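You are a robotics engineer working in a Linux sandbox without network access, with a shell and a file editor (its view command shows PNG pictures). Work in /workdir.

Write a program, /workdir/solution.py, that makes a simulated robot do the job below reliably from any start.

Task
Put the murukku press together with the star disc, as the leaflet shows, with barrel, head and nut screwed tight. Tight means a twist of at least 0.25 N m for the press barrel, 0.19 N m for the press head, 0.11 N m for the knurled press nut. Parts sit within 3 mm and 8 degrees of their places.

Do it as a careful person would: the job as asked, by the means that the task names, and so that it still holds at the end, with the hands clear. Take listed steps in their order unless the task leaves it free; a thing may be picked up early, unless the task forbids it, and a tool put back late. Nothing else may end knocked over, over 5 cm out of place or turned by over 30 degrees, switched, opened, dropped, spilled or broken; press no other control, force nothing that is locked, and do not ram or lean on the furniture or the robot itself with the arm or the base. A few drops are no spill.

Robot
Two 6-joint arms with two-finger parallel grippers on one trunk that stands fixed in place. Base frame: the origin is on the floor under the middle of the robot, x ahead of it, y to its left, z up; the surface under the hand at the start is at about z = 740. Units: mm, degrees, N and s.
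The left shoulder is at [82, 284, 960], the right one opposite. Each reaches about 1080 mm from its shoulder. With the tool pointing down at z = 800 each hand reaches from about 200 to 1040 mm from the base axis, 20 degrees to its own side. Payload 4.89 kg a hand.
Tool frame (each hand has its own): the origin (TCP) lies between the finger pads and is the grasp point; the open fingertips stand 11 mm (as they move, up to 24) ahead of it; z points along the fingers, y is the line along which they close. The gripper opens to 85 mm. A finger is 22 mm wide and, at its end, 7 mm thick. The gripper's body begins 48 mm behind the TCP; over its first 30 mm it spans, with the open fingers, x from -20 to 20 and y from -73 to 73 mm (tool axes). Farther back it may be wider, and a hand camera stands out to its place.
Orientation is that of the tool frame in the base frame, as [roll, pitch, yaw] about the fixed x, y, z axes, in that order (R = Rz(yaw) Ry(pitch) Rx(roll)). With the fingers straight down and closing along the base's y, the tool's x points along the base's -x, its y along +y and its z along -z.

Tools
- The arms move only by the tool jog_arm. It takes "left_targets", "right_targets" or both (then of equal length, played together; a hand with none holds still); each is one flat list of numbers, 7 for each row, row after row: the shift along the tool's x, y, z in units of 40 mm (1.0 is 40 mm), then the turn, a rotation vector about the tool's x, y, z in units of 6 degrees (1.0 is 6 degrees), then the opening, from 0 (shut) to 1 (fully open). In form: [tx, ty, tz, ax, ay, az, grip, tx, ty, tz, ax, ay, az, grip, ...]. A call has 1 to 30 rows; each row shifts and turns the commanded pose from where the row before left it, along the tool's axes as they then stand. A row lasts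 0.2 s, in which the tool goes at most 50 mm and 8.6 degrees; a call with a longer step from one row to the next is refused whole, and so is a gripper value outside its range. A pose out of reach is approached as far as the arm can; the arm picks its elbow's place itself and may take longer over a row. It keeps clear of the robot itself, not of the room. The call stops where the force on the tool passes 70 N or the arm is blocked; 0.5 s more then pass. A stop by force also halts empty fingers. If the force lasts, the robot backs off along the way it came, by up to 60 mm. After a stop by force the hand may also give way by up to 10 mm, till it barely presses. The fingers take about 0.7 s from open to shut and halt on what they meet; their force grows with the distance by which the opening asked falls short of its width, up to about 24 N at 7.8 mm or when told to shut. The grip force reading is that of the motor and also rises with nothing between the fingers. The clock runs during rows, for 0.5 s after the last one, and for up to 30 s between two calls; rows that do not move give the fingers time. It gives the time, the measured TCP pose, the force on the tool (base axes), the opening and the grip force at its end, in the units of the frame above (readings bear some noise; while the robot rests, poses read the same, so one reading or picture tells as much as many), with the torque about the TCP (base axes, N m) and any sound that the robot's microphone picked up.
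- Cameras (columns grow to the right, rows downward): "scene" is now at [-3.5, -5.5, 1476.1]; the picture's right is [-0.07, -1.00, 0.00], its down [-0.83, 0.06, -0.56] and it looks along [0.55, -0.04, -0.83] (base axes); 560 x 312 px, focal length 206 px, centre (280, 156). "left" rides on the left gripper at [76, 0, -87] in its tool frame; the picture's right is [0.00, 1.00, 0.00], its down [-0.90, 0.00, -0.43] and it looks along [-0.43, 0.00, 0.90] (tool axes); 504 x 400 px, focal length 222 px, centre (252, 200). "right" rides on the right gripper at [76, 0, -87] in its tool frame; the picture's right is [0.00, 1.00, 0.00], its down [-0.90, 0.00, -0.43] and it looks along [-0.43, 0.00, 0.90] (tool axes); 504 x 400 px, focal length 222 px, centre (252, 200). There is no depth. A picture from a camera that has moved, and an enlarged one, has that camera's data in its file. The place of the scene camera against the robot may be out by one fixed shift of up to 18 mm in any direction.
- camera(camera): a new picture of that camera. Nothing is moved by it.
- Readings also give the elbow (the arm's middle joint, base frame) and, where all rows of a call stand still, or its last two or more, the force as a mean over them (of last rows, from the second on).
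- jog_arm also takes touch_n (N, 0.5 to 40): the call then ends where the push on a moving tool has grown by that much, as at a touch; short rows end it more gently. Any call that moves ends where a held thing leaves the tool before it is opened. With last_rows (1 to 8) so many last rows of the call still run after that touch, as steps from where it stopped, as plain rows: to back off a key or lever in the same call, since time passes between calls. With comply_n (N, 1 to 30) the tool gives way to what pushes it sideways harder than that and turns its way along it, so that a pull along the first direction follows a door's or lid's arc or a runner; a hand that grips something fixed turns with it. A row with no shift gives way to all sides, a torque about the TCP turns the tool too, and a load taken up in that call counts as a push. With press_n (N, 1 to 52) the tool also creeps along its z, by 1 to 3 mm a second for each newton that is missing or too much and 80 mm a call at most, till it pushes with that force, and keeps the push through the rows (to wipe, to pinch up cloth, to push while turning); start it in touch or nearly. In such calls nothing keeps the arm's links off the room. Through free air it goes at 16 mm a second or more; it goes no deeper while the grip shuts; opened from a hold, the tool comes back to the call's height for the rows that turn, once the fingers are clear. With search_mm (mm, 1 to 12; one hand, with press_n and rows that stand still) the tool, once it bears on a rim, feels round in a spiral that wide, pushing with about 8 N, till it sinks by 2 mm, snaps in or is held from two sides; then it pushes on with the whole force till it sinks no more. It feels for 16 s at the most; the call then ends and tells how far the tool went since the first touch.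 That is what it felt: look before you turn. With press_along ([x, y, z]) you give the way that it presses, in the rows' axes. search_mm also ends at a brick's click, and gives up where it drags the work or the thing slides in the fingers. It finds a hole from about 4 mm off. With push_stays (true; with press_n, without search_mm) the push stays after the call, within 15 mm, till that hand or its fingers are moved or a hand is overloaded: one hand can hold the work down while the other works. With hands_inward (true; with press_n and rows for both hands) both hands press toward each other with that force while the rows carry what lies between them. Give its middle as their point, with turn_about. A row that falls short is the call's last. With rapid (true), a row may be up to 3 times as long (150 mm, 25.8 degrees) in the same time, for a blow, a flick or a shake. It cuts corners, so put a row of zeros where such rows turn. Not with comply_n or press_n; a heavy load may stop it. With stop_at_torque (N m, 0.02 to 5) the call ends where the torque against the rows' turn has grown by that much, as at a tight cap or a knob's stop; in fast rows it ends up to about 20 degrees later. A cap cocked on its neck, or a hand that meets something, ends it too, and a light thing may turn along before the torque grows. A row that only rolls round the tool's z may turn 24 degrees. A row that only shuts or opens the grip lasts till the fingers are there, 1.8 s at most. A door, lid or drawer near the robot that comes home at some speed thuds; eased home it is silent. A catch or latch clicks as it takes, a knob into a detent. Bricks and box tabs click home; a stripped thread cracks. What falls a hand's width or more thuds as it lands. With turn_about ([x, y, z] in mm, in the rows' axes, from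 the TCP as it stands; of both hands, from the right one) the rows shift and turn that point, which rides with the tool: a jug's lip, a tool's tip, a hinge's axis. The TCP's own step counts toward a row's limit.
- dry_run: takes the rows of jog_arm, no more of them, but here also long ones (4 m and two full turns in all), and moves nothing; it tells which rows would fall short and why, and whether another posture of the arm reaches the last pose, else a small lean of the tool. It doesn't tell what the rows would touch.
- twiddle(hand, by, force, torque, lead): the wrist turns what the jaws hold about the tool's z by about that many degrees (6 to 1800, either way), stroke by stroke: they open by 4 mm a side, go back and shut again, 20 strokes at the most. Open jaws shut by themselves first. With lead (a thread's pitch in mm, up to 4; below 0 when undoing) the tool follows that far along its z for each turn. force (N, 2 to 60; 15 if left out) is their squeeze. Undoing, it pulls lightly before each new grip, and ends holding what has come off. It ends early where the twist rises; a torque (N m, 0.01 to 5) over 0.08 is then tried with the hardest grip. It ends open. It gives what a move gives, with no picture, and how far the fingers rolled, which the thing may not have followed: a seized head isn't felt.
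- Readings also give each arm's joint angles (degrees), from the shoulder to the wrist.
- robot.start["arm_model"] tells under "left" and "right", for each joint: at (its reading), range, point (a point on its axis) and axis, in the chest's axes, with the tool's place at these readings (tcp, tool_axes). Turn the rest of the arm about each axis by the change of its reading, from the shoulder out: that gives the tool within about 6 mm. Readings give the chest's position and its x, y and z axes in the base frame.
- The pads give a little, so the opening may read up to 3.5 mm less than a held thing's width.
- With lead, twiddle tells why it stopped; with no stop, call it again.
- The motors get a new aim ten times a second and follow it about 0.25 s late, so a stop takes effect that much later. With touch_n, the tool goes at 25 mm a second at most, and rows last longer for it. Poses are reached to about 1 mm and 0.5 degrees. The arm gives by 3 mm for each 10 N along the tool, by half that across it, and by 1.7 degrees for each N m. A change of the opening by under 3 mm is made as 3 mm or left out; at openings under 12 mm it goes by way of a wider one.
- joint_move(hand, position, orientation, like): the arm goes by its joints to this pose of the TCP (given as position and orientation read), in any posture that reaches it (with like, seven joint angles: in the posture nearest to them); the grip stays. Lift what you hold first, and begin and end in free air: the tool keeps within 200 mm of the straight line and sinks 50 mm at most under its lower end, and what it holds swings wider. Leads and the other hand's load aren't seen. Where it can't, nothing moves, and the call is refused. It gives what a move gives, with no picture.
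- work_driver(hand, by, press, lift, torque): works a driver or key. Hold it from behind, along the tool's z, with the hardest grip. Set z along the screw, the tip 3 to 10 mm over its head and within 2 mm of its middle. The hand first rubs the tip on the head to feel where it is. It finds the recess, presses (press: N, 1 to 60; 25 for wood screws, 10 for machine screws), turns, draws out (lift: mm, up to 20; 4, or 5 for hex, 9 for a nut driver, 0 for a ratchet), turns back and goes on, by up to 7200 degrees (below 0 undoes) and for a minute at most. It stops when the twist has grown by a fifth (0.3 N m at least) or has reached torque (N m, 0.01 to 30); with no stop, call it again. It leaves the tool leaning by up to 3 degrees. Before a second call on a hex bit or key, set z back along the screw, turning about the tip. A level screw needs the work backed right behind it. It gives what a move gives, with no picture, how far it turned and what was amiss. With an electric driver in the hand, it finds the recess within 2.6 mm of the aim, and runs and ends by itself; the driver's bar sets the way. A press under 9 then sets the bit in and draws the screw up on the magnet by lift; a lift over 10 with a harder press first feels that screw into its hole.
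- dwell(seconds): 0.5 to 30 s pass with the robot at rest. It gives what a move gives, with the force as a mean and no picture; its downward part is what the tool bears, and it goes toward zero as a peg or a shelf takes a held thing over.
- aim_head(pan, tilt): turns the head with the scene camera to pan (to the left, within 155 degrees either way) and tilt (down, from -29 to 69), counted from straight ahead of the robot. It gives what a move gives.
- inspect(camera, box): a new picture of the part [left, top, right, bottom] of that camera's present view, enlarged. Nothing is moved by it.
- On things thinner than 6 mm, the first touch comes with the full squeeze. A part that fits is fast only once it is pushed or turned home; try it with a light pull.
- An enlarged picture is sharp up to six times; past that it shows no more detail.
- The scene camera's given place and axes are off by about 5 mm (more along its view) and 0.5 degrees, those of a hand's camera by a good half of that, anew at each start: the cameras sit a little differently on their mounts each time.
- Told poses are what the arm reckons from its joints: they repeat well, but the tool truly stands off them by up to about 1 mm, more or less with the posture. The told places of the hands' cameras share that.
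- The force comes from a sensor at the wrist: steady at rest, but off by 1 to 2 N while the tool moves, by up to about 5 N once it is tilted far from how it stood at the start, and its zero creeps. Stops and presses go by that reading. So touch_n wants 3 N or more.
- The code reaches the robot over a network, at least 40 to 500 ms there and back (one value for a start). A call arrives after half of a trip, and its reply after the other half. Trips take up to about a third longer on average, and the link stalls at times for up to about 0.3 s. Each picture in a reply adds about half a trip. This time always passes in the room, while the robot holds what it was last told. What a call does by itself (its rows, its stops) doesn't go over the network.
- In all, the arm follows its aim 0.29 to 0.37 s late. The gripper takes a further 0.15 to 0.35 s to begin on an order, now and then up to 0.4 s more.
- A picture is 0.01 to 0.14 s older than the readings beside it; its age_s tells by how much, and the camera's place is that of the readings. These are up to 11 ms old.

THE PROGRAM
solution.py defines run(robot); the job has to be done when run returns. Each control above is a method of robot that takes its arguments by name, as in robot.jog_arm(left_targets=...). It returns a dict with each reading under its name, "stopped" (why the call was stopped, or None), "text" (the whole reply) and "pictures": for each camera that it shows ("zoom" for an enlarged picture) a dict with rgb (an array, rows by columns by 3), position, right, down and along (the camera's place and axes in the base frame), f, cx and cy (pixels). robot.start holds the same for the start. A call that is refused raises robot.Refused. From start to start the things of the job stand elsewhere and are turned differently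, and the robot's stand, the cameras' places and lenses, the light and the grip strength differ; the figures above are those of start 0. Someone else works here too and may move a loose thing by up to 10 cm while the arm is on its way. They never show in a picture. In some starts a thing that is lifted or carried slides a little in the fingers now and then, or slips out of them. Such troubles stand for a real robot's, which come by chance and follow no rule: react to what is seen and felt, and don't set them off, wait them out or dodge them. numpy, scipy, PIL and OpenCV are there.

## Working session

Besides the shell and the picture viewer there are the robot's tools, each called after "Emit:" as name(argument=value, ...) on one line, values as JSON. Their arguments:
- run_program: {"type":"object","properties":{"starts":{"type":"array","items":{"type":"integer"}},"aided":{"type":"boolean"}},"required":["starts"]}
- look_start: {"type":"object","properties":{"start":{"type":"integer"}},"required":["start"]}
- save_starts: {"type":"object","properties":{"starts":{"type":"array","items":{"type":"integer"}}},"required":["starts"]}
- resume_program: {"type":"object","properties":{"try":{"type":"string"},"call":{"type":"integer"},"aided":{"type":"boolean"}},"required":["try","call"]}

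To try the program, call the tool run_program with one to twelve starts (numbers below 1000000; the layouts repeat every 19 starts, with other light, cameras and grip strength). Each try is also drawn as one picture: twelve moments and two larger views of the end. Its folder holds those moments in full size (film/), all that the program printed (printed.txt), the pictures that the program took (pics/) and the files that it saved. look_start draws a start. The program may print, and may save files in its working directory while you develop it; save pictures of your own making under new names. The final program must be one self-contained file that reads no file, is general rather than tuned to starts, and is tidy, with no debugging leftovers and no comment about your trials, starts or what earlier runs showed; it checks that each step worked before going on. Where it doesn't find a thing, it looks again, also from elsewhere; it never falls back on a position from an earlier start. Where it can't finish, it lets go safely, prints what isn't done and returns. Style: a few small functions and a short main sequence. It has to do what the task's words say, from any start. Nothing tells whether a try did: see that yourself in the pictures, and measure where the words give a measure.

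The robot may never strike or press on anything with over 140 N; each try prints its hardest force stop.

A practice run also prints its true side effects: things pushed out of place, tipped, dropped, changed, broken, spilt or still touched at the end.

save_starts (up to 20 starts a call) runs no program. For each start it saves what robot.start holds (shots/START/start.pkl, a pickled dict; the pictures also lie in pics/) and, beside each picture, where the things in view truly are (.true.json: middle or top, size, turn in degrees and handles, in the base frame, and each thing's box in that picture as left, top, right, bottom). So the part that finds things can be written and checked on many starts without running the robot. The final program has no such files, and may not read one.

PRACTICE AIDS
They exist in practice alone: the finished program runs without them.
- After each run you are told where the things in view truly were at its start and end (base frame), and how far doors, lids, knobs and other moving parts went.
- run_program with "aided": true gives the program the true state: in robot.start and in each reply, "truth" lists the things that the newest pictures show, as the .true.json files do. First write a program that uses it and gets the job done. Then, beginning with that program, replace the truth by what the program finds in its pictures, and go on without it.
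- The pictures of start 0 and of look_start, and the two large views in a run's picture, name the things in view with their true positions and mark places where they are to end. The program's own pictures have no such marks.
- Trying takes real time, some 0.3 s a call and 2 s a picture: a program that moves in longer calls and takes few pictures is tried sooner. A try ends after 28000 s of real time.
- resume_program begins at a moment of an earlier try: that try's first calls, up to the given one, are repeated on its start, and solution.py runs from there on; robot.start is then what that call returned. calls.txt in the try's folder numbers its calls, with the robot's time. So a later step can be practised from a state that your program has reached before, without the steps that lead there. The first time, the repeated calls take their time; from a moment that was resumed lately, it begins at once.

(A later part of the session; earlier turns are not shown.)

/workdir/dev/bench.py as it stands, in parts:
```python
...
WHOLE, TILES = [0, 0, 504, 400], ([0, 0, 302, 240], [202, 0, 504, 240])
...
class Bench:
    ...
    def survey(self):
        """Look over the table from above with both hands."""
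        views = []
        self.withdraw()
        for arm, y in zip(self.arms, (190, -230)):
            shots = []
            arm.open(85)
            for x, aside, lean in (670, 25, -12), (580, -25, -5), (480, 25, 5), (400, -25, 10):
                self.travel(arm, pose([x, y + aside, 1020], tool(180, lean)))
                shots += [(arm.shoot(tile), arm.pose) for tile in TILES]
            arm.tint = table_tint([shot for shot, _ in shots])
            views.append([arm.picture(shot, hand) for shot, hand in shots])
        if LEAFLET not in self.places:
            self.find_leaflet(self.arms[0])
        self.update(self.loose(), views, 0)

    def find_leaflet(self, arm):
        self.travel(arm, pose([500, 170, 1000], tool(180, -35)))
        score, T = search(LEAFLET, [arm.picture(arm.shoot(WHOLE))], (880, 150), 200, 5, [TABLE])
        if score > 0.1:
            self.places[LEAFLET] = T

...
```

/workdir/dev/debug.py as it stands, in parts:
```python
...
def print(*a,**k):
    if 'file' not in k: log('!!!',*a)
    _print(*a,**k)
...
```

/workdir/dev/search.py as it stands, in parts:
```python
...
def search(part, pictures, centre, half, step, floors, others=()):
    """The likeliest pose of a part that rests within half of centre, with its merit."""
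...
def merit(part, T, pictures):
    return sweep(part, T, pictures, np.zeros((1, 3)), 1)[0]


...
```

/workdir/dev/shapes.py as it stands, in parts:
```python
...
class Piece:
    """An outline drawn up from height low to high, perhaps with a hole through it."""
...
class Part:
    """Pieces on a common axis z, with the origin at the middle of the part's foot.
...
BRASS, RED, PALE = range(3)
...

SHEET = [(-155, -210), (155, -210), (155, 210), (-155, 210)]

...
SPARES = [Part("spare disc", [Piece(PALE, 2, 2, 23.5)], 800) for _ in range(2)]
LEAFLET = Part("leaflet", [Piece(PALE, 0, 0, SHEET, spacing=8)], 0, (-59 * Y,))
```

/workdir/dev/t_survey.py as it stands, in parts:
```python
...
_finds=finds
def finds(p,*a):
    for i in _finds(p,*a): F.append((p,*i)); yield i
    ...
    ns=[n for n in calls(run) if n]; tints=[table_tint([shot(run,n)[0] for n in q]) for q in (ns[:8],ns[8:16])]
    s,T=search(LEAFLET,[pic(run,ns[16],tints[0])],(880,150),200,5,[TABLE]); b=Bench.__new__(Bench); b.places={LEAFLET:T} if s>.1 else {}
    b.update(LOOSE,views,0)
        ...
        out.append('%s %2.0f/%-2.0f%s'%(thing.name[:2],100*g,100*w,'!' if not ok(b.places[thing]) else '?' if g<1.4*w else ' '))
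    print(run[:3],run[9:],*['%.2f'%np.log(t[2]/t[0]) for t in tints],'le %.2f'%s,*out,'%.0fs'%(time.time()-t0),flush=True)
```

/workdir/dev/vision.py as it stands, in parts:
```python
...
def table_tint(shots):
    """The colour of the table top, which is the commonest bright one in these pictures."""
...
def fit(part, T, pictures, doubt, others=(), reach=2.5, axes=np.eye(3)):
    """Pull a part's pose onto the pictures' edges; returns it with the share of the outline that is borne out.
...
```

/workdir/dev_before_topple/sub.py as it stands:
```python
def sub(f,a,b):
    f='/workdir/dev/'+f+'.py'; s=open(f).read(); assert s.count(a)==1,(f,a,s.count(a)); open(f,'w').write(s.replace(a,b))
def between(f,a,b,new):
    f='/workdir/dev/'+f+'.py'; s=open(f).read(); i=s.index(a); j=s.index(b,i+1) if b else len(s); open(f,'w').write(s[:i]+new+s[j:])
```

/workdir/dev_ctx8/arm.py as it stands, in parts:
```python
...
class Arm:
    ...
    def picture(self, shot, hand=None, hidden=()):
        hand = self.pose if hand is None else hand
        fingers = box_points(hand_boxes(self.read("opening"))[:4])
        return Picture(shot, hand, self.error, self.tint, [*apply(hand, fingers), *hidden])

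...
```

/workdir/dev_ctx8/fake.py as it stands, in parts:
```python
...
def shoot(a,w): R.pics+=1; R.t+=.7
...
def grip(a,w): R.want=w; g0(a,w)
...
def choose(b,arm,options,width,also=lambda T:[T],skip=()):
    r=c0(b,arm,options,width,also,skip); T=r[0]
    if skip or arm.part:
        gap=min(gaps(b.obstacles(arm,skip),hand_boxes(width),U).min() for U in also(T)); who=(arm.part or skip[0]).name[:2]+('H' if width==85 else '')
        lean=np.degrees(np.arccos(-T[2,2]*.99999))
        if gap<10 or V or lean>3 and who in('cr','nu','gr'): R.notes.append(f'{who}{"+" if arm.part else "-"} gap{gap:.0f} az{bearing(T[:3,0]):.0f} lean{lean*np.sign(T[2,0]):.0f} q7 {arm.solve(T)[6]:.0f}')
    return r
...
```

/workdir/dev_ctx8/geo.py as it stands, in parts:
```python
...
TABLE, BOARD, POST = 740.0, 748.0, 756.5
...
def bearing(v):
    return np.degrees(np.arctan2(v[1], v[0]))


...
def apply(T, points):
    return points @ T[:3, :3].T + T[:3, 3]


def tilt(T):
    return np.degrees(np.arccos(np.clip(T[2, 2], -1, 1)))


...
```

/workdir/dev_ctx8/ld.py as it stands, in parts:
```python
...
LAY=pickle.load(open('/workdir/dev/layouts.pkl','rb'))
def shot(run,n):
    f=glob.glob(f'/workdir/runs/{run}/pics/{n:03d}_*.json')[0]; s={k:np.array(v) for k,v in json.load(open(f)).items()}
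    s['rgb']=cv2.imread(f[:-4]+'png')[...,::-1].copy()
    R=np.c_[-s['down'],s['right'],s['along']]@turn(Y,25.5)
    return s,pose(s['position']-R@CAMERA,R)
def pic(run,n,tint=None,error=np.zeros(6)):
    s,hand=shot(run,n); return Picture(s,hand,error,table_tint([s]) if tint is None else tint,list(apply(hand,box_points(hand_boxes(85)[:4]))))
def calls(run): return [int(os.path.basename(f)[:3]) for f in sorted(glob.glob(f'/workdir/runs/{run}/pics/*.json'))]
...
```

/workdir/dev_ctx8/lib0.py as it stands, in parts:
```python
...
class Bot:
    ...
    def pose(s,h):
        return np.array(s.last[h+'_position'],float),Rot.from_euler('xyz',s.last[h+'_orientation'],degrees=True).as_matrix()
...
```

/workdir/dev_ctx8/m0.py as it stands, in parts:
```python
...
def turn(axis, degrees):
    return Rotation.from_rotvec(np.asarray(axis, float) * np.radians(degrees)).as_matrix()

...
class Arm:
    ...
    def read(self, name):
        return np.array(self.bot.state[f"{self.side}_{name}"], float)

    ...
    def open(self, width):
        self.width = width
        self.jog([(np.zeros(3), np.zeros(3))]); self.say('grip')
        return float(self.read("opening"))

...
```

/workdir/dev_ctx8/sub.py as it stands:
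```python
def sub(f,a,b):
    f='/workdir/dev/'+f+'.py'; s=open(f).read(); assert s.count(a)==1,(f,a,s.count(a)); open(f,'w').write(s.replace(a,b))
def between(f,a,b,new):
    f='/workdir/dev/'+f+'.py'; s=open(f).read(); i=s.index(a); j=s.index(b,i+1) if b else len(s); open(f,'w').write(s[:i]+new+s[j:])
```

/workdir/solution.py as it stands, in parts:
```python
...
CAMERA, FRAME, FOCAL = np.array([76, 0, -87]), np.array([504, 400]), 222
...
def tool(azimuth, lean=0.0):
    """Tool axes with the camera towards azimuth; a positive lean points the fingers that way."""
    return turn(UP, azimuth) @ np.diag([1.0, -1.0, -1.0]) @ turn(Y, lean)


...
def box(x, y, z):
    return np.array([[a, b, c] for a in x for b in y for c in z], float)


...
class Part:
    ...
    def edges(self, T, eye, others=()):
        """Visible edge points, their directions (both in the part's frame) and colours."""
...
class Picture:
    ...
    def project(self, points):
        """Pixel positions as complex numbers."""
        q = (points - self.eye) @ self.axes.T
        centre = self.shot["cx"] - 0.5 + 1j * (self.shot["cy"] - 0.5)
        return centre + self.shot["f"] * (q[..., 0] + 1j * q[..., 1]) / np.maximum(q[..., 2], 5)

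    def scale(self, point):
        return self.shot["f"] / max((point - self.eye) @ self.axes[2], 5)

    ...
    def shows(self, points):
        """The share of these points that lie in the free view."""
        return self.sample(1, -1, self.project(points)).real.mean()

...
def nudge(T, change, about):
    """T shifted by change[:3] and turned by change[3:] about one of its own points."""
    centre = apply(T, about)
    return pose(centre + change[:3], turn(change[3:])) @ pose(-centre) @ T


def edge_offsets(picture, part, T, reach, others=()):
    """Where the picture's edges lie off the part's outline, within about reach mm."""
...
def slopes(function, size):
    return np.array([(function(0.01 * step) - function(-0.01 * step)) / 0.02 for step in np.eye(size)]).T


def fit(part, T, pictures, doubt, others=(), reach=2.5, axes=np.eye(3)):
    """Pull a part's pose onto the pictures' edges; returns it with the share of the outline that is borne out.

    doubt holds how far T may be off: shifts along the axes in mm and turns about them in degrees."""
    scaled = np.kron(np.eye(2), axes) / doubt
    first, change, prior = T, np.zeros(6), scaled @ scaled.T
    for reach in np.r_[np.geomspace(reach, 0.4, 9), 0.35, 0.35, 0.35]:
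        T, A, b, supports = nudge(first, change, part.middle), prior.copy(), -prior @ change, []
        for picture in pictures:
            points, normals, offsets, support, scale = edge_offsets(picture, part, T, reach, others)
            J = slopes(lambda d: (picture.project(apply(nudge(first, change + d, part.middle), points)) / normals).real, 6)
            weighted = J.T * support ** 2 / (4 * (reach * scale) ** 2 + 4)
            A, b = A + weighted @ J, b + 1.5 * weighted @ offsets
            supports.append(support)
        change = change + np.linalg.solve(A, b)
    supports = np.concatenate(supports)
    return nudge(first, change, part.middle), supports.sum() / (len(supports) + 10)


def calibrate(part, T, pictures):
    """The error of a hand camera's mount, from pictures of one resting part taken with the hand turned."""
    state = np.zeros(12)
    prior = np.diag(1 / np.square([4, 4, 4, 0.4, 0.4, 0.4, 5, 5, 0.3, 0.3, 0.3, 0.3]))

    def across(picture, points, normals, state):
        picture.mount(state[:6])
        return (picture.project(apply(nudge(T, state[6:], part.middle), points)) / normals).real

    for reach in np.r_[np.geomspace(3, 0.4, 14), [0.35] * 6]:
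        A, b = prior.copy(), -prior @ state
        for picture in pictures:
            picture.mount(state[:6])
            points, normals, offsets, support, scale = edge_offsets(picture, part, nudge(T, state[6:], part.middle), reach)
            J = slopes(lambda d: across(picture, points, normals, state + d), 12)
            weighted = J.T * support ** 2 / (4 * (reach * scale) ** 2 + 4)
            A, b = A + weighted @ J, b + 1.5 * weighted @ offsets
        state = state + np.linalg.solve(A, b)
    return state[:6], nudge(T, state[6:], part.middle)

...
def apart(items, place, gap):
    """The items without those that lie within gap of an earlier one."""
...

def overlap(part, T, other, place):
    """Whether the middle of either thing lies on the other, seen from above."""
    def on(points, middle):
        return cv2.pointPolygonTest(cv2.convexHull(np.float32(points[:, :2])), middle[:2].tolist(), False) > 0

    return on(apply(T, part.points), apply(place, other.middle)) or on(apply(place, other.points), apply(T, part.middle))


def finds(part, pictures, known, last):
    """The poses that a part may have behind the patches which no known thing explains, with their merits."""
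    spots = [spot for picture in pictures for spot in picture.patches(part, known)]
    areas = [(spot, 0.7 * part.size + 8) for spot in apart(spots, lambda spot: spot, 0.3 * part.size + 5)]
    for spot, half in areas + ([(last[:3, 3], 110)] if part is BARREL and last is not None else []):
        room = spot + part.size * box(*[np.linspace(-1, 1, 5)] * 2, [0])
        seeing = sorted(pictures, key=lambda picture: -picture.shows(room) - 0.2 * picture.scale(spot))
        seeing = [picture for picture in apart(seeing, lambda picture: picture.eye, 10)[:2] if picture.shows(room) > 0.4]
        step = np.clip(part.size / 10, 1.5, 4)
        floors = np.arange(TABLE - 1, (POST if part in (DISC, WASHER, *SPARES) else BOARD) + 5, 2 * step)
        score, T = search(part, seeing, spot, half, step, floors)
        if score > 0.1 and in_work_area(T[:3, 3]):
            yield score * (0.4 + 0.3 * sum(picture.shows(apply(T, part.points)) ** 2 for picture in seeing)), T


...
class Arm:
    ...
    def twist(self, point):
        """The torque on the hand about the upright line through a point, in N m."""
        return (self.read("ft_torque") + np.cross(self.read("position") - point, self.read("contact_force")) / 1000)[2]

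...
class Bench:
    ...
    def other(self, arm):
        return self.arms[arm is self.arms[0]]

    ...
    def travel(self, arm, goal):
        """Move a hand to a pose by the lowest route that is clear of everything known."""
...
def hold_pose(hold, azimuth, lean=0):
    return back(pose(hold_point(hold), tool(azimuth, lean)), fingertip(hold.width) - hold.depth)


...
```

View /tmp/o.png

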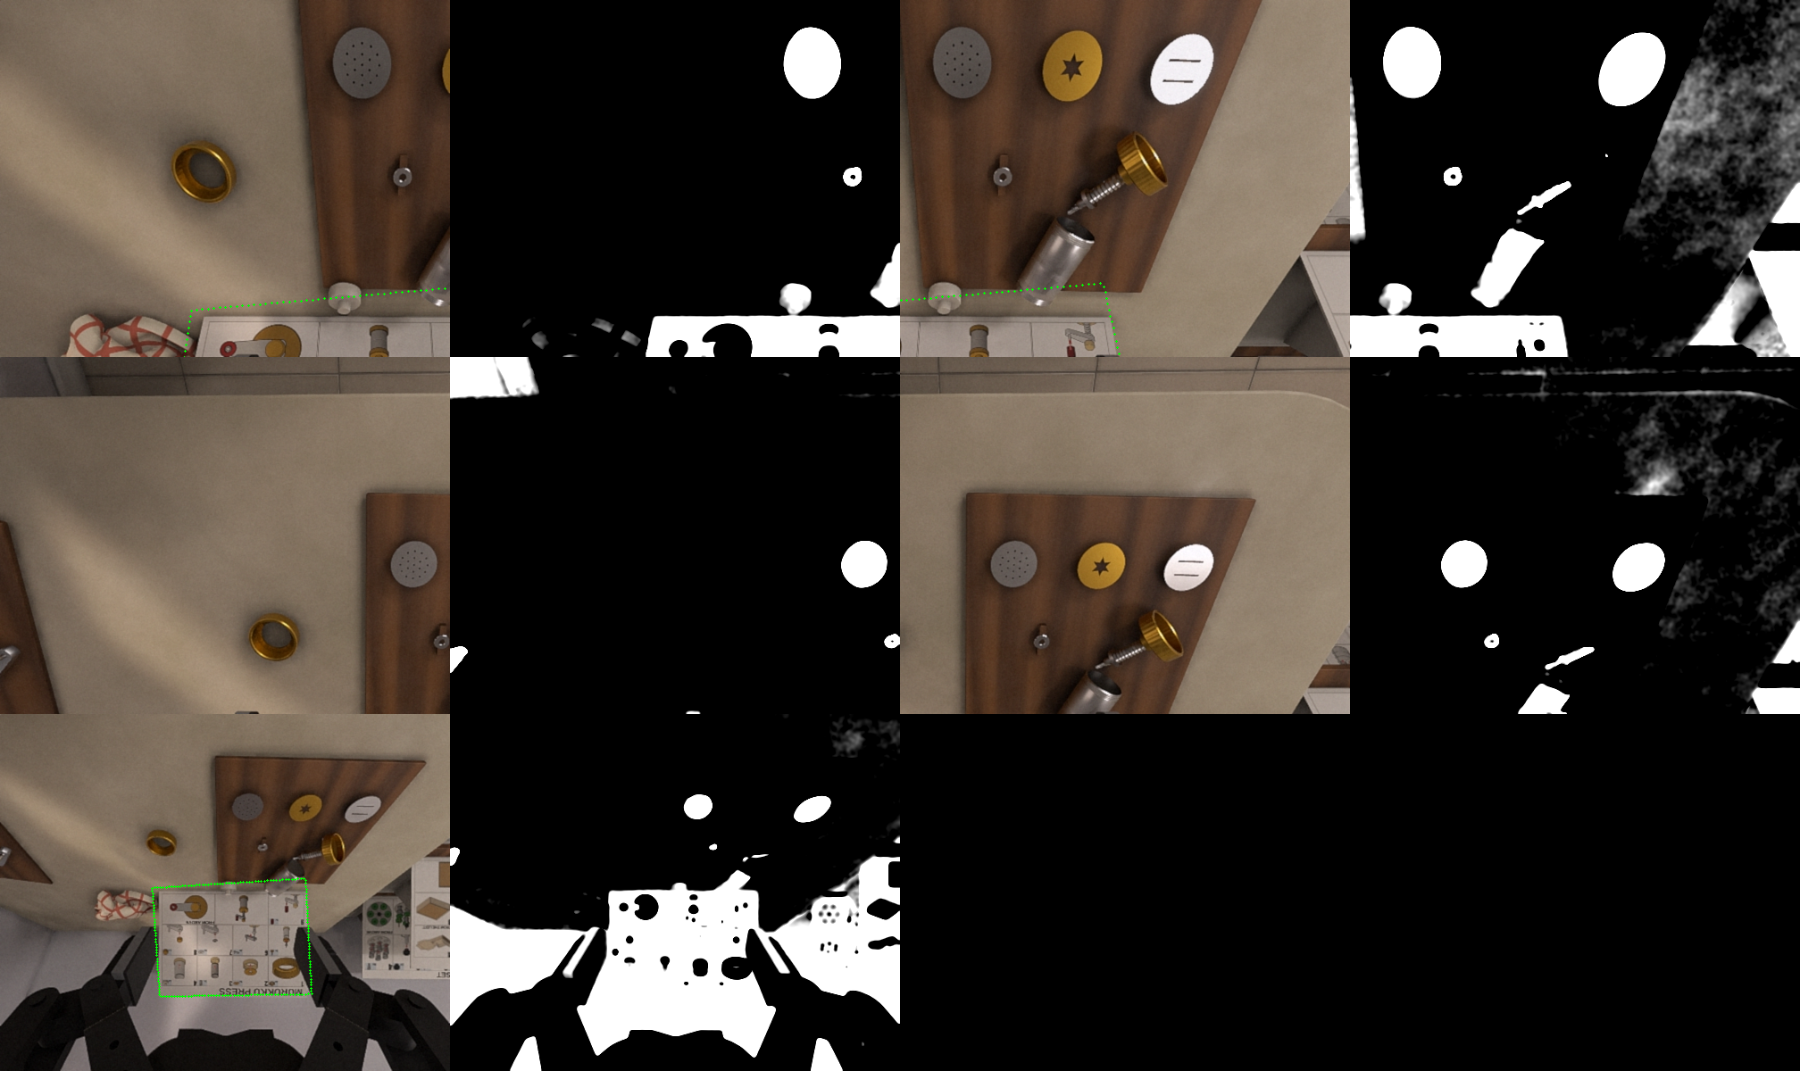

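```bash
cd /workdir && cat > /tmp/b.py <<'E'
exec(open('/workdir/dev/ld.py').read())
import time
cv2.setNumThreads(1)
for d in sys.argv[1:]:
    run=os.path.basename(d); L=LAY[int(run.split('start')[1])%19]
    ns=[n for n in calls(run) if n]; t=table_tint([shot(run,n)[0] for n in ns[:8]])
    lp=pic(run,ns[16],t); v=[pic(run,n,t) for n in ns[:2]]; c=np.array(L['murukku press leaflet']['centre']); out=[]
    for ps in [lp],[lp]+v:
        t0=time.time();s,T=search(LEAFLET,ps,(880,150),200,5,[TABLE]); out.append('%.2f %s yaw %.0f %.0fs'%(s,apply(T,LEAFLET.middle)-c,bearing(T[:3,0]),time.time()-t0) if T is not None else 'None')
    print(run,c,L['murukku press leaflet'].get('turn',L['murukku press leaflet'].get('yaw')),*out,sep=' | ',flush=True)
E
python /tmp/b.py runs/053_* > /tmp/1.txt & python /tmp/b.py runs/059_* > /tmp/2.txt; wait; cat /tmp/1.txt /tmp/2.txt
```

```text
059_start56 | [756. 207. 873.] | -91.0 | 0.43 [-29.8  -1.4   1.1] yaw -1 1s | 0.46 [-19.3   4.9   2.4] yaw -1 4s
059_start58 | [751. 145. 873.] | -86.0 | 0.46 [-7.8 -6.  -4.3] yaw 5 1s | 0.52 [-16.3  -0.    2.9] yaw 5 4s
059_start60 | [731. 146. 873.] | -98.0 | 0.46 [-25.7   3.8   0.6] yaw -8 1s | 0.43 [-25.3   4.7   0.2] yaw -8 4s
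059_start61 | [758. 232. 873.] | -93.0 | 0.43 [-22.3  -0.3  -0.3] yaw -3 1s | 0.48 [-10.9  -2.7   2.4] yaw -3 4s
059_start62 | [854. 223. 873.] | -86.0 | 0.37 [-4.  -4.7 -1.9] yaw 3 1s | 0.51 [-10.5  -2.8   2.8] yaw 3 4s
059_start66 | [771.  41. 873.] | -95.0 | 0.48 [-24.2   2.7   2.6] yaw -4 1s | 0.53 [-11.8   3.7   5. ] yaw -4 4s
059_start67 | [782. 201. 873.] | -90.0 | 0.37 [-14.6  -2.4   2.3] yaw 3 1s | 0.47 [-10.3   4.9   1.5] yaw 0 4s
059_start68 | [827. 218. 873.] | -93.0 | 0.36 [-20.4   6.   -0.6] yaw -7 1s | 0.43 [-15.    1.7   0.4] yaw -4 4sTraceback (most recent call last):
  File "/tmp/b.py", line 7, in <module>
    lp=pic(run,ns[16],t); v=[pic(run,n,t) for n in ns[:2]]; c=np.array(L['murukku press leaflet']['centre']); out=[]
                                                                       ~^^^^^^^^^^^^^^^^^^^^^^^^^
KeyError: 'murukku press leaflet'
```

```bash
cd /workdir && cat > /tmp/b.py <<'E'
exec(open('/workdir/dev/ld.py').read())
import time
cv2.setNumThreads(1)
for d in sys.argv[1:]:
    run=os.path.basename(d); L=LAY[int(run.split('start')[1])%19]
    ns=[n for n in calls(run) if n]; t=table_tint([shot(run,n)[0] for n in ns[:8]])
    lp=pic(run,ns[16],t); v=[pic(run,n,t) for n in ns[:2]]; c=np.array(L.get('murukku press leaflet',{'centre':[0,0,0]})['centre']); out=[]
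    ps=[lp]+v
    s,T=search(LEAFLET,ps,(880,150),200,5,[TABLE]); res=[]
    for h,w,sl in product((140,145,150,155),(200,205,210),(0,-5,-10)):
        P=Part("l",[Piece(PALE,0,0,[(-h,-w),(h,-w),(h,w),(-h,w)],spacing=8)],0)
        U,sup=fit(P,T@pose(R=turn(Y,sl)),ps,[20,20,10,5,10,5],reach=8); res.append((round(float(merit(P,U,ps)),2),round(float(sup),2),h,w,round(tilt(U)),round(apply(U,P.points)[:,2].min()),(apply(U,P.middle)-c).round().tolist()))
    print(run,'%.2f'%s,sorted(res)[::-1][:3],flush=True)
E
python /tmp/b.py runs/053_* > /tmp/1.txt & python /tmp/b.py runs/059_* > /tmp/2.txt; wait; cat /tmp/1.txt /tmp/2.txt
```

```text
053_start53 0.58 [(0.59, 0.68, 150, 205, 61, 745, [913.0, 195.0, 876.0]), (0.58, 0.69, 150, 205, 61, 745, [913.0, 195.0, 876.0]), (0.58, 0.69, 150, 205, 60, 745, [913.0, 195.0, 876.0])]
053_start54 0.37 [(0.44, 0.76, 150, 210, 60, 746, [-21.0, 2.0, 3.0]), (0.44, 0.76, 150, 210, 60, 745, [-21.0, 2.0, 3.0]), (0.44, 0.76, 150, 210, 60, 745, [-21.0, 2.0, 3.0])]
053_start55 0.57 [(0.62, 0.77, 150, 210, 60, 745, [-22.0, -3.0, 2.0]), (0.62, 0.77, 150, 210, 60, 745, [-22.0, -3.0, 2.0]), (0.61, 0.77, 150, 210, 60, 745, [-22.0, -3.0, 2.0])]
053_start57 0.52 [(0.61, 0.74, 150, 210, 60, 744, [-17.0, 1.0, 2.0]), (0.6, 0.74, 150, 210, 60, 744, [-17.0, 1.0, 2.0]), (0.6, 0.74, 150, 210, 60, 744, [-17.0, 1.0, 2.0])]
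053_start59 0.54 [(0.56, 0.63, 155, 210, 57, 745, [-11.0, 1.0, 6.0]), (0.56, 0.63, 155, 210, 57, 745, [-11.0, 1.0, 6.0]), (0.56, 0.63, 155, 210, 57, 745, [-11.0, 1.0, 6.0])]
053_start63 0.43 [(0.59, 0.69, 155, 210, 60, 744, [-17.0, -2.0, 5.0]), (0.59, 0.69, 155, 210, 60, 744, [-17.0, -2.0, 5.0]), (0.59, 0.69, 155, 210, 60, 744, [-17.0, -2.0, 5.0])]
053_start64 0.42 [(0.49, 0.73, 150, 205, 60, 744, [-18.0, -4.0, 1.0]), (0.49, 0.73, 150, 205, 60, 744, [-18.0, -4.0, 1.0]), (0.49, 0.72, 150, 205, 60, 744, [-18.0, -4.0, 1.0])]
053_start65 0.49 [(0.55, 0.77, 150, 210, 60, 744, [-21.0, 1.0, 1.0]), (0.55, 0.77, 150, 210, 60, 744, [-21.0, 1.0, 1.0]), (0.55, 0.77, 150, 210, 60, 744, [-21.0, 1.0, 1.0])]
059_start56 0.46 [(0.55, 0.74, 150, 210, 61, 745, [-28.0, -1.0, 4.0]), (0.55, 0.74, 150, 210, 61, 745, [-28.0, -1.0, 4.0]), (0.55, 0.74, 150, 210, 61, 745, [-28.0, -1.0, 4.0])]
059_start58 0.52 [(0.6, 0.71, 150, 210, 60, 742, [-19.0, -0.0, -1.0]), (0.59, 0.71, 150, 210, 60, 742, [-19.0, -0.0, -1.0]), (0.59, 0.71, 150, 210, 60, 742, [-19.0, -0.0, -1.0])]
059_start60 0.43 [(0.51, 0.77, 150, 210, 61, 746, [-24.0, 3.0, 4.0]), (0.51, 0.77, 150, 210, 61, 746, [-24.0, 3.0, 4.0]), (0.51, 0.77, 150, 210, 61, 746, [-24.0, 3.0, 4.0])]
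059_start61 0.48 [(0.56, 0.78, 150, 210, 60, 746, [-20.0, 1.0, 3.0]), (0.56, 0.78, 150, 210, 60, 746, [-20.0, 1.0, 3.0]), (0.56, 0.78, 150, 210, 60, 746, [-20.0, 1.0, 3.0])]
059_start62 0.51 [(0.5, 0.72, 155, 210, 58, 742, [-10.0, -3.0, 3.0]), (0.5, 0.72, 155, 200, 62, 747, [-22.0, -6.0, 11.0]), (0.5, 0.69, 155, 205, 57, 742, [-9.0, -8.0, 2.0])]
059_start66 0.53 [(0.67, 0.76, 150, 210, 61, 747, [-22.0, 3.0, 6.0]), (0.67, 0.76, 150, 210, 61, 747, [-22.0, 3.0, 6.0]), (0.67, 0.76, 150, 210, 61, 747, [-22.0, 3.0, 6.0])]
059_start67 0.47 [(0.56, 0.74, 150, 210, 60, 745, [-18.0, 0.0, 3.0]), (0.55, 0.74, 150, 210, 60, 745, [-18.0, 0.0, 3.0]), (0.55, 0.74, 150, 210, 60, 745, [-18.0, 0.0, 3.0])]
059_start68 0.43 [(0.5, 0.63, 155, 205, 60, 744, [-22.0, 0.0, 7.0]), (0.47, 0.73, 150, 210, 59, 741, [-18.0, 2.0, -4.0]), (0.47, 0.73, 150, 210, 59, 741, [-18.0, 2.0, -4.0])]
```

```bash
cd /workdir && python - <<'E'
exec(open('dev/sub.py').read())
sub('shapes','SHEET = [(-155, -210), (155, -210), (155, 210), (-155, 210)]','SHEET = [(-150, -210), (150, -210), (150, 210), (-150, 210)]')
sub('shapes','(-59 * Y,)','(-60 * Y,)')
sub('bench','self.find_leaflet(self.arms[0])','self.find_leaflet(self.arms[0], views[0][:2])')
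sub('bench','def find_leaflet(self, arm):','def find_leaflet(self, arm, pictures):')
sub('bench','search(LEAFLET, [arm.picture(arm.shoot(WHOLE))], (880, 150), 200, 5, [TABLE])','search(LEAFLET, [arm.picture(arm.shoot(WHOLE)), *pictures], (880, 150), 200, 5, [TABLE + 5])')
sub('t_survey',"search(LEAFLET,[pic(run,ns[16],tints[0])],(880,150),200,5,[TABLE])","search(LEAFLET,[pic(run,ns[16],tints[0]),*views[0][:2]],(880,150),200,5,[TABLE+5])")
sub('t_survey',"'le %.2f'%s,","'le %.2f %.0f'%(s,apply(T,LEAFLET.middle)[0]-L.get('murukku press leaflet',{'centre':[0]})['centre'][0]),")
E
./build.sh; grep -n -i leaflet dev/fake.py; (python dev/t_survey.py runs/053_* > /tmp/1.txt 2>&1 & python dev/t_survey.py runs/059_* > /tmp/2.txt 2>&1; wait; cat /tmp/1.txt /tmp/2.txt)
```

```text
1329 ../solution.py
11:    t=d.get('murukku press leaflet') or dict(centre=s+[390,-80,115],yaw=-90)
12:    c=np.array(t['centre'])+turn(UP,t['yaw']+90)@[-96.5+80,0,0]; out[LEAFLET]=pose(c,turn(UP,t['yaw']+90)@turn(Y,-59))
053 53 -0.24 -0.21 le 0.57 912 ri 61/0   st 37/0   he 40/0     ba 48/21  pi 76/12  cr 57/12  nu 50/0   gr 66/0   wa 39/0   72s
053 54 -0.35 -0.31 le 0.45 -21 ri 62/0   st 45/0   he 49/0     ba 28/7   pi 59/8   cr 52/18  nu 32/0   gr 52/0   wa 53/0   63s
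053 55 -0.25 -0.26 le 0.64 -22 ri 62/0   st 35/0   he 41/0     ba 48/22  pi 66/11  cr 30/13  nu 54/0   gr 55/11  wa 46/0   49s
053 57 -0.13 -0.20 le 0.60 -17 ri 60/0   st 42/0   he 31/0     ba 39/14  pi 78/10  cr 54/18  nu 38/0   gr 36/0   wa 50/0   50s
053 59 -0.31 -0.42 le 0.47 -18 ri 62/0   st 44/0   he 44/0     ba 26/11  pi 30/8   cr 53/11  nu 36/0   gr 49/0   wa 46/8   58s
053 63 -0.28 -0.31 le 0.56 -20 ri 62/0   st 40/0   he 31/0     ba 51/12  pi 83/10  cr 51/11  nu 41/0   gr 48/10  wa 69/0   48s
053 64 -0.16 -0.08 le 0.49 -18 ri 65/0   st 42/0   he 43/0     ba 31/11  pi 61/0   cr 44/9   nu 46/0   gr 47/0   wa 68/0   44s
053 65 -0.16 -0.14 le 0.58 -21 ri 65/0   st 54/0   he 47/0     ba 39/16  pi 83/10  cr 54/17  nu 48/0   gr  0/0 ! wa 65/0   51s
059 56 -0.29 -0.29 le 0.55 -28 ri 64/0   st 41/0   he 27/0     ba 42/14  pi 71/11  cr 63/12  nu 44/0   gr 53/0   wa 39/0   79s
059 58 -0.28 -0.47 le 0.60 -19 ri 62/0   st 41/0   he 49/0     ba 31/12  pi 75/10  cr 56/13  nu 30/0   gr 50/0   wa 57/0   44s
059 60 -0.24 -0.24 le 0.51 -24 ri 62/0   st 41/0   he 21/0     ba 47/12  pi 63/7   cr 39/12  nu 41/0   gr 66/0   wa 60/0   49s
059 61 -0.19 -0.24 le 0.58 -20 ri 62/0   st 41/0   he 45/0     ba 34/19  pi 78/12  cr 62/13  nu 40/0   gr 57/0   wa 59/0   58s
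059 62 -0.22 -0.10 le 0.52 -18 ri 58/0   st 44/0   he 27/0     ba 49/16  pi 82/11  cr 60/11  nu 57/0   gr 56/0   wa 53/0   59s
059 66 -0.17 -0.23 le 0.67 -21 ri 65/0   st 42/0   he 40/0     ba 52/11  pi 47/12  cr 33/14  nu 55/0   gr 65/0   wa 60/0   58s
059 67 -0.30 -0.21 le 0.56 -18 ri 62/0   st 54/0   he 33/0     ba 48/15  pi 78/10  cr 58/17  nu 27/0   gr 51/0   wa 64/0   54s
059 68 -0.44 -0.30 le 0.47 -19 ri 59/0   st 34/0   he 41/0     ba 35/22  pi 61/8   cr 52/14  nu 55/0   gr 49/0   wa 52/0   88s
```

```bash
cd /workdir && head -5 solution.py && python - <<'E'
s=open('dev/geo.py').read()
if not s.startswith('"""'):
    open('dev/geo.py','w').write('''"""Puts the murukku press together: ring, star disc, barrel, piston, head, crank, washer, nut and grip.

The parts are found by fitting their outlines to pictures from the hands' cameras. Each one is lowered into its
place by sight and touch, and is then looked at. Threads are tightened against the other hand, to a measured twist.
"""
'''+s)
E
./build.sh; awk 'length>120{print FILENAME": "FNR": "length}' solution.py | wc -l; (timeout 560 python dev/fake.py "range(0,10)" > /tmp/1.txt 2>&1 & timeout 560 python dev/fake.py "range(10,19)" > /tmp/2.txt 2>&1; wait; cat /tmp/1.txt /tmp/2.txt | cut -c1-200)
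```

```text
from collections import namedtuple
from functools import lru_cache
from itertools import product

import cv2
1334 ../solution.py
13
0 Done. 1 sill 13 t=977 calls=552 pics=196 cpu=42 riH- gap3 az-111 lean62 q7 58; cr- gap15 az-157 lean15 q7 -36; cr+ gap175 az105 lean15 q7 102; gr- gap38 az165 lean15 q7 4; gr+ gap51 az165 lean15 q7 
1 Done. 1 sill 39 t=976 calls=561 pics=196 cpu=42 riH- gap3 az-102 lean62 q7 87
2 Done. 1 sill 24 t=964 calls=548 pics=196 cpu=37 riH- gap3 az102 lean62 q7 83
3 Done. 1 sill 27 t=978 calls=558 pics=196 cpu=37 riH- gap3 az-129 lean62 q7 50
4 Done. 1 sill 44 t=970 calls=551 pics=196 cpu=38 riH- gap3 az-102 lean62 q7 72
5 Done. 1 sill 17 t=956 calls=547 pics=196 cpu=41 riH- gap3 az102 lean62 q7 85
6 Done. 1 sill 16 t=984 calls=557 pics=196 cpu=42 riH- gap3 az-111 lean62 q7 68; cr- gap27 az-70 lean15 q7 -127; cr+ gap176 az105 lean15 q7 98; gr- gap46 az165 lean15 q7 10; gr+ gap51 az165 lean15 q7 
7 Done. 1 sill 21 t=987 calls=560 pics=196 cpu=42 riH- gap3 az-102 lean62 q7 86; cr- gap27 az-164 lean-15 q7 -48; cr+ gap124 az105 lean-15 q7 113
8 Done. 1 sill 12 t=979 calls=555 pics=196 cpu=42 riH- gap3 az-120 lean62 q7 47; gr- gap38 az165 lean15 q7 2; gr+ gap51 az165 lean15 q7 39
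9 Done. 1 sill 31 t=975 calls=559 pics=196 cpu=41 riH- gap3 az-111 lean62 q7 89; cr- gap37 az55 lean-14 q7 122; cr+ gap106 az105 lean-25 q7 112
10 Done. 1 sill 16 t=966 calls=552 pics=196 cpu=41 riH- gap3 az-102 lean62 q7 73
11 Done. 1 sill 15 t=972 calls=551 pics=196 cpu=42 riH- gap3 az-93 lean62 q7 90; cr- gap40 az56 lean13 q7 129
12 Done. 1 sill 75 t=930 calls=529 pics=191 cpu=34 riH- gap3 az-111 lean62 q7 66
13 Done. 1 sill 54 t=977 calls=556 pics=196 cpu=41 riH- gap3 az-102 lean62 q7 92
14 Done. 1 sill 42 t=964 calls=550 pics=196 cpu=42 riH- gap3 az102 lean62 q7 82
15 Done. 1 sill 99 t=967 calls=553 pics=196 cpu=41 riH- gap3 az-120 lean62 q7 50
16 Done. 1 sill 23 t=966 calls=550 pics=196 cpu=41 riH- gap3 az102 lean62 q7 90; cr- gap38 az-111 lean10 q7 -79
17 Done. 1 sill 22 t=970 calls=551 pics=196 cpu=42 ba- gap10 az-140 lean30 q7 31; riH- gap3 az-102 lean62 q7 82; cr- gap27 az-175 lean15 q7 -28; cr+ gap176 az105 lean15 q7 95
18 Done. 1 sill 32 t=962 calls=547 pics=196 cpu=41 riH- gap3 az102 lean62 q7 91
```

```bash
cd /workdir && for f in geo shapes vision search arm bench hands steps; do awk 'length>120{print FILENAME": "FNR": "$0}' dev/$f.py; done
```

```text
dev/vision.py: 63:             edges.append((square - shade) * (free * (0.15 + 0.85 * gate) / strength / (cv2.dilate(strength, around) + 0.03)))
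dev/vision.py: 78:         return tuple(np.clip(np.rint(at).astype(int), 0, size - 1) for at, size in zip((uv.imag, uv.real), self.rgb.shape))
dev/vision.py: 147:             J = slopes(lambda d: (picture.project(apply(nudge(first, change + d, part.middle), points)) / normals).real, 6)
dev/vision.py: 169:             points, normals, offsets, support, scale = edge_offsets(picture, part, nudge(T, state[6:], part.middle), reach)
dev/search.py: 90:     return on(apply(T, part.points), apply(place, other.middle)) or on(apply(place, other.points), apply(T, part.middle))
dev/search.py: 100:         seeing = [picture for picture in apart(seeing, lambda picture: picture.eye, 10)[:2] if picture.shows(room) > 0.4]
dev/arm.py: 116:         """How far the forearm and the wrist's housings stay from these points and from the boards, with the hand at T."""
dev/arm.py: 205:         return self.picture(self.shoot([*np.maximum(middle - half, 0), *np.minimum(middle + half, FRAME)]), None, hidden)
dev/bench.py: 39:         return np.vstack([hand, self.wall] + [apply(T, thing.cloud) for thing, T in self.places.items() if thing not in skip])
dev/bench.py: 79:             spots = [(z / 20, pose([x, self.site[1] + 310 * arm.sign, z], tool(180))) for x in (480, 540) for z in (835, 890)]
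dev/bench.py: 153:             options.append((lean / 3 + rise / 4, pose(spot + R[:, 2] * (max(830, top + 25) + rise - spot[2]) / R[2, 2], R)))
dev/steps.py: 21:         grips = [(abs(aside) / 4, hold_pose(hold, (aside - 102) * arm.sign, hold.leans[0])) for aside in range(-45, 46, 9)]
dev/steps.py: 81:     for azimuth, height, aside in (190, 60, 0), (190, 100, -50), (100, 60, 0), (100, 100, 50), (280, 60, 0), (280, 100, 50):
```

```bash
cd /workdir && python - <<'E'
exec(open('dev/sub.py').read())
sub('vision','''            edges.append((square - shade) * (free * (0.15 + 0.85 * gate) / strength / (cv2.dilate(strength, around) + 0.03)))
''','''            gain = free * (0.15 + 0.85 * gate) / strength / (cv2.dilate(strength, around) + 0.03)
            edges.append((square - shade) * gain)
''')
sub('vision','''        return tuple(np.clip(np.rint(at).astype(int), 0, size - 1) for at, size in zip((uv.imag, uv.real), self.rgb.shape))
''','''        return tuple(np.clip(np.rint(at).astype(int), 0, size - 1)
                     for at, size in zip((uv.imag, uv.real), self.rgb.shape))
''')
sub('vision','''    first, change, prior = T, np.zeros(6), scaled @ scaled.T
''','''    first, change, prior = T, np.zeros(6), scaled @ scaled.T

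    def across(picture, points, normals, change):
        return (picture.project(apply(nudge(first, change, part.middle), points)) / normals).real

''')
sub('vision','J = slopes(lambda d: (picture.project(apply(nudge(first, change + d, part.middle), points)) / normals).real, 6)','J = slopes(lambda d: across(picture, points, normals, change + d), 6)')
sub('vision','''        A, b = prior.copy(), -prior @ state
''','''        place, A, b = nudge(T, state[6:], part.middle), prior.copy(), -prior @ state
''')
sub('vision','edge_offsets(picture, part, nudge(T, state[6:], part.middle), reach)','edge_offsets(picture, part, place, reach)')
between('search','def overlap(','def finds(','''def overlap(part, T, other, place):
    """Whether the middle of either thing lies on the other, seen from above."""
    pairs = (apply(T, part.points), apply(place, other.middle)), (apply(place, other.points), apply(T, part.middle))
    return any(cv2.pointPolygonTest(cv2.convexHull(np.float32(points[:, :2])), middle[:2].tolist(), False) > 0
               for points, middle in pairs)


''')
sub('search','''        seeing = sorted(pictures, key=lambda picture: -picture.shows(room) - 0.2 * picture.scale(spot))
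        seeing = [picture for picture in apart(seeing, lambda picture: picture.eye, 10)[:2] if picture.shows(room) > 0.4]
''','''        best = sorted(pictures, key=lambda picture: -picture.shows(room) - 0.2 * picture.scale(spot))
        seeing = [picture for picture in apart(best, lambda picture: picture.eye, 10)[:2] if picture.shows(room) > 0.4]
''')
sub('arm',"How far the forearm and the wrist's housings stay from these points and from the boards, with the hand at T.","How far the forearm and the wrist stay from these points and from the boards, with the hand at T.")
sub('arm','''        return self.picture(self.shoot([*np.maximum(middle - half, 0), *np.minimum(middle + half, FRAME)]), None, hidden)
''','''        window = [*np.maximum(middle - half, 0), *np.minimum(middle + half, FRAME)]
        return self.picture(self.shoot(window), hidden=hidden)
''')
sub('bench','''        return np.vstack([hand, self.wall] + [apply(T, thing.cloud) for thing, T in self.places.items() if thing not in skip])
''','''        things = [apply(T, thing.cloud) for thing, T in self.places.items() if thing not in skip]
        return np.vstack([hand, self.wall, *things])
''')
sub('bench','''            spots = [(z / 20, pose([x, self.site[1] + 310 * arm.sign, z], tool(180))) for x in (480, 540) for z in (835, 890)]
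            self.travel(arm, *self.choose(arm, spots, 85))
''','''            spots = box((480, 540), [self.site[1] + 310 * arm.sign], (835, 890))
            self.travel(arm, *self.choose(arm, [(spot[2] / 20, pose(spot, tool(180))) for spot in spots], 85))
''')
sub('bench','''            options.append((lean / 3 + rise / 4, pose(spot + R[:, 2] * (max(830, top + 25) + rise - spot[2]) / R[2, 2], R)))
''','''            height = max(TABLE + 90, top + 25) + rise
            options.append((lean / 3 + rise / 4, pose(spot + R[:, 2] * (height - spot[2]) / R[2, 2], R)))
''')
sub('steps','''        grips = [(abs(aside) / 4, hold_pose(hold, (aside - 102) * arm.sign, hold.leans[0])) for aside in range(-45, 46, 9)]
''','''        grips = [(abs(aside) / 4, hold_pose(hold, (aside - 102) * arm.sign, hold.leans[0]))
                 for aside in range(-45, 46, 9)]
''')
sub('steps','''    for azimuth, height, aside in (190, 60, 0), (190, 100, -50), (100, 60, 0), (100, 100, 50), (280, 60, 0), (280, 100, 50):
''','''    for azimuth, height, aside in zip((190, 190, 100, 100, 280, 280), (60, 100) * 3, (0, -50, 0, 50, 0, 50)):
''')
E
./build.sh; awk 'length>120' solution.py | wc -l; timeout 300 python dev/fake.py "[2,12]" | cut -c1-150; python dev/t_survey.py runs/053_start59; df -h /workdir | tail -1; rm -rf dev_ctx10; mkdir dev_ctx10; cp dev/*.py dev_ctx10/
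```

```text
1343 ../solution.py
0
053 59 -0.31 -0.42 le 0.47 -18 ri 62/0   st 44/0   he 44/0     ba 26/11  pi 30/8   cr 53/11  nu 36/0   gr 49/0   wa 46/8   56s
/dev/vda        252G  4.4G   77G   6% /Traceback (most recent call last):
  File "/workdir/dev/fake.py", line 79, in <module>
    run(R); del print; print(k,OUT[0],len(OUT),'sill %.0f'%R.sill,'t=%.0f calls=%d pics=%d cpu=%.0f'%(R.t,R.calls,R.pics,time.time()-t0),'; '.join(R.notes[:24 if V else 6]),flush=True)
    ~~~^^^
  File "<string>", line 1340, in run
  File "<string>", line 1323, in attempt
  File "<string>", line 1234, in set_ring
  File "<string>", line 961, in pick
  File "<string>", line 844, in look
  File "<string>", line 677, in close_up
TypeError: <lambda>() got an unexpected keyword argument 'hidden'
```

```bash
cd /workdir && grep -n "picture *=" dev/fake.py | cut -c1-200; sed -i 's/Arm.picture *= *lambda \([a-z]*,\)\?\*a *:/Arm.picture=lambda \1*a,**k:/' dev/fake.py; timeout 300 python dev/fake.py "[2,12]" 2>&1 | cut -c1-150
```

```text
47:Arm.shoot=shoot; Arm.picture=lambda *a:Pic(); table_tint=lambda s:1
2 Done. 1 sill 24 t=964 calls=548 pics=196 cpu=36 riH- gap3 az102 lean62 q7 83
12 Done. 1 sill 75 t=930 calls=529 pics=191 cpu=33 riH- gap3 az-111 lean62 q7 66
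```

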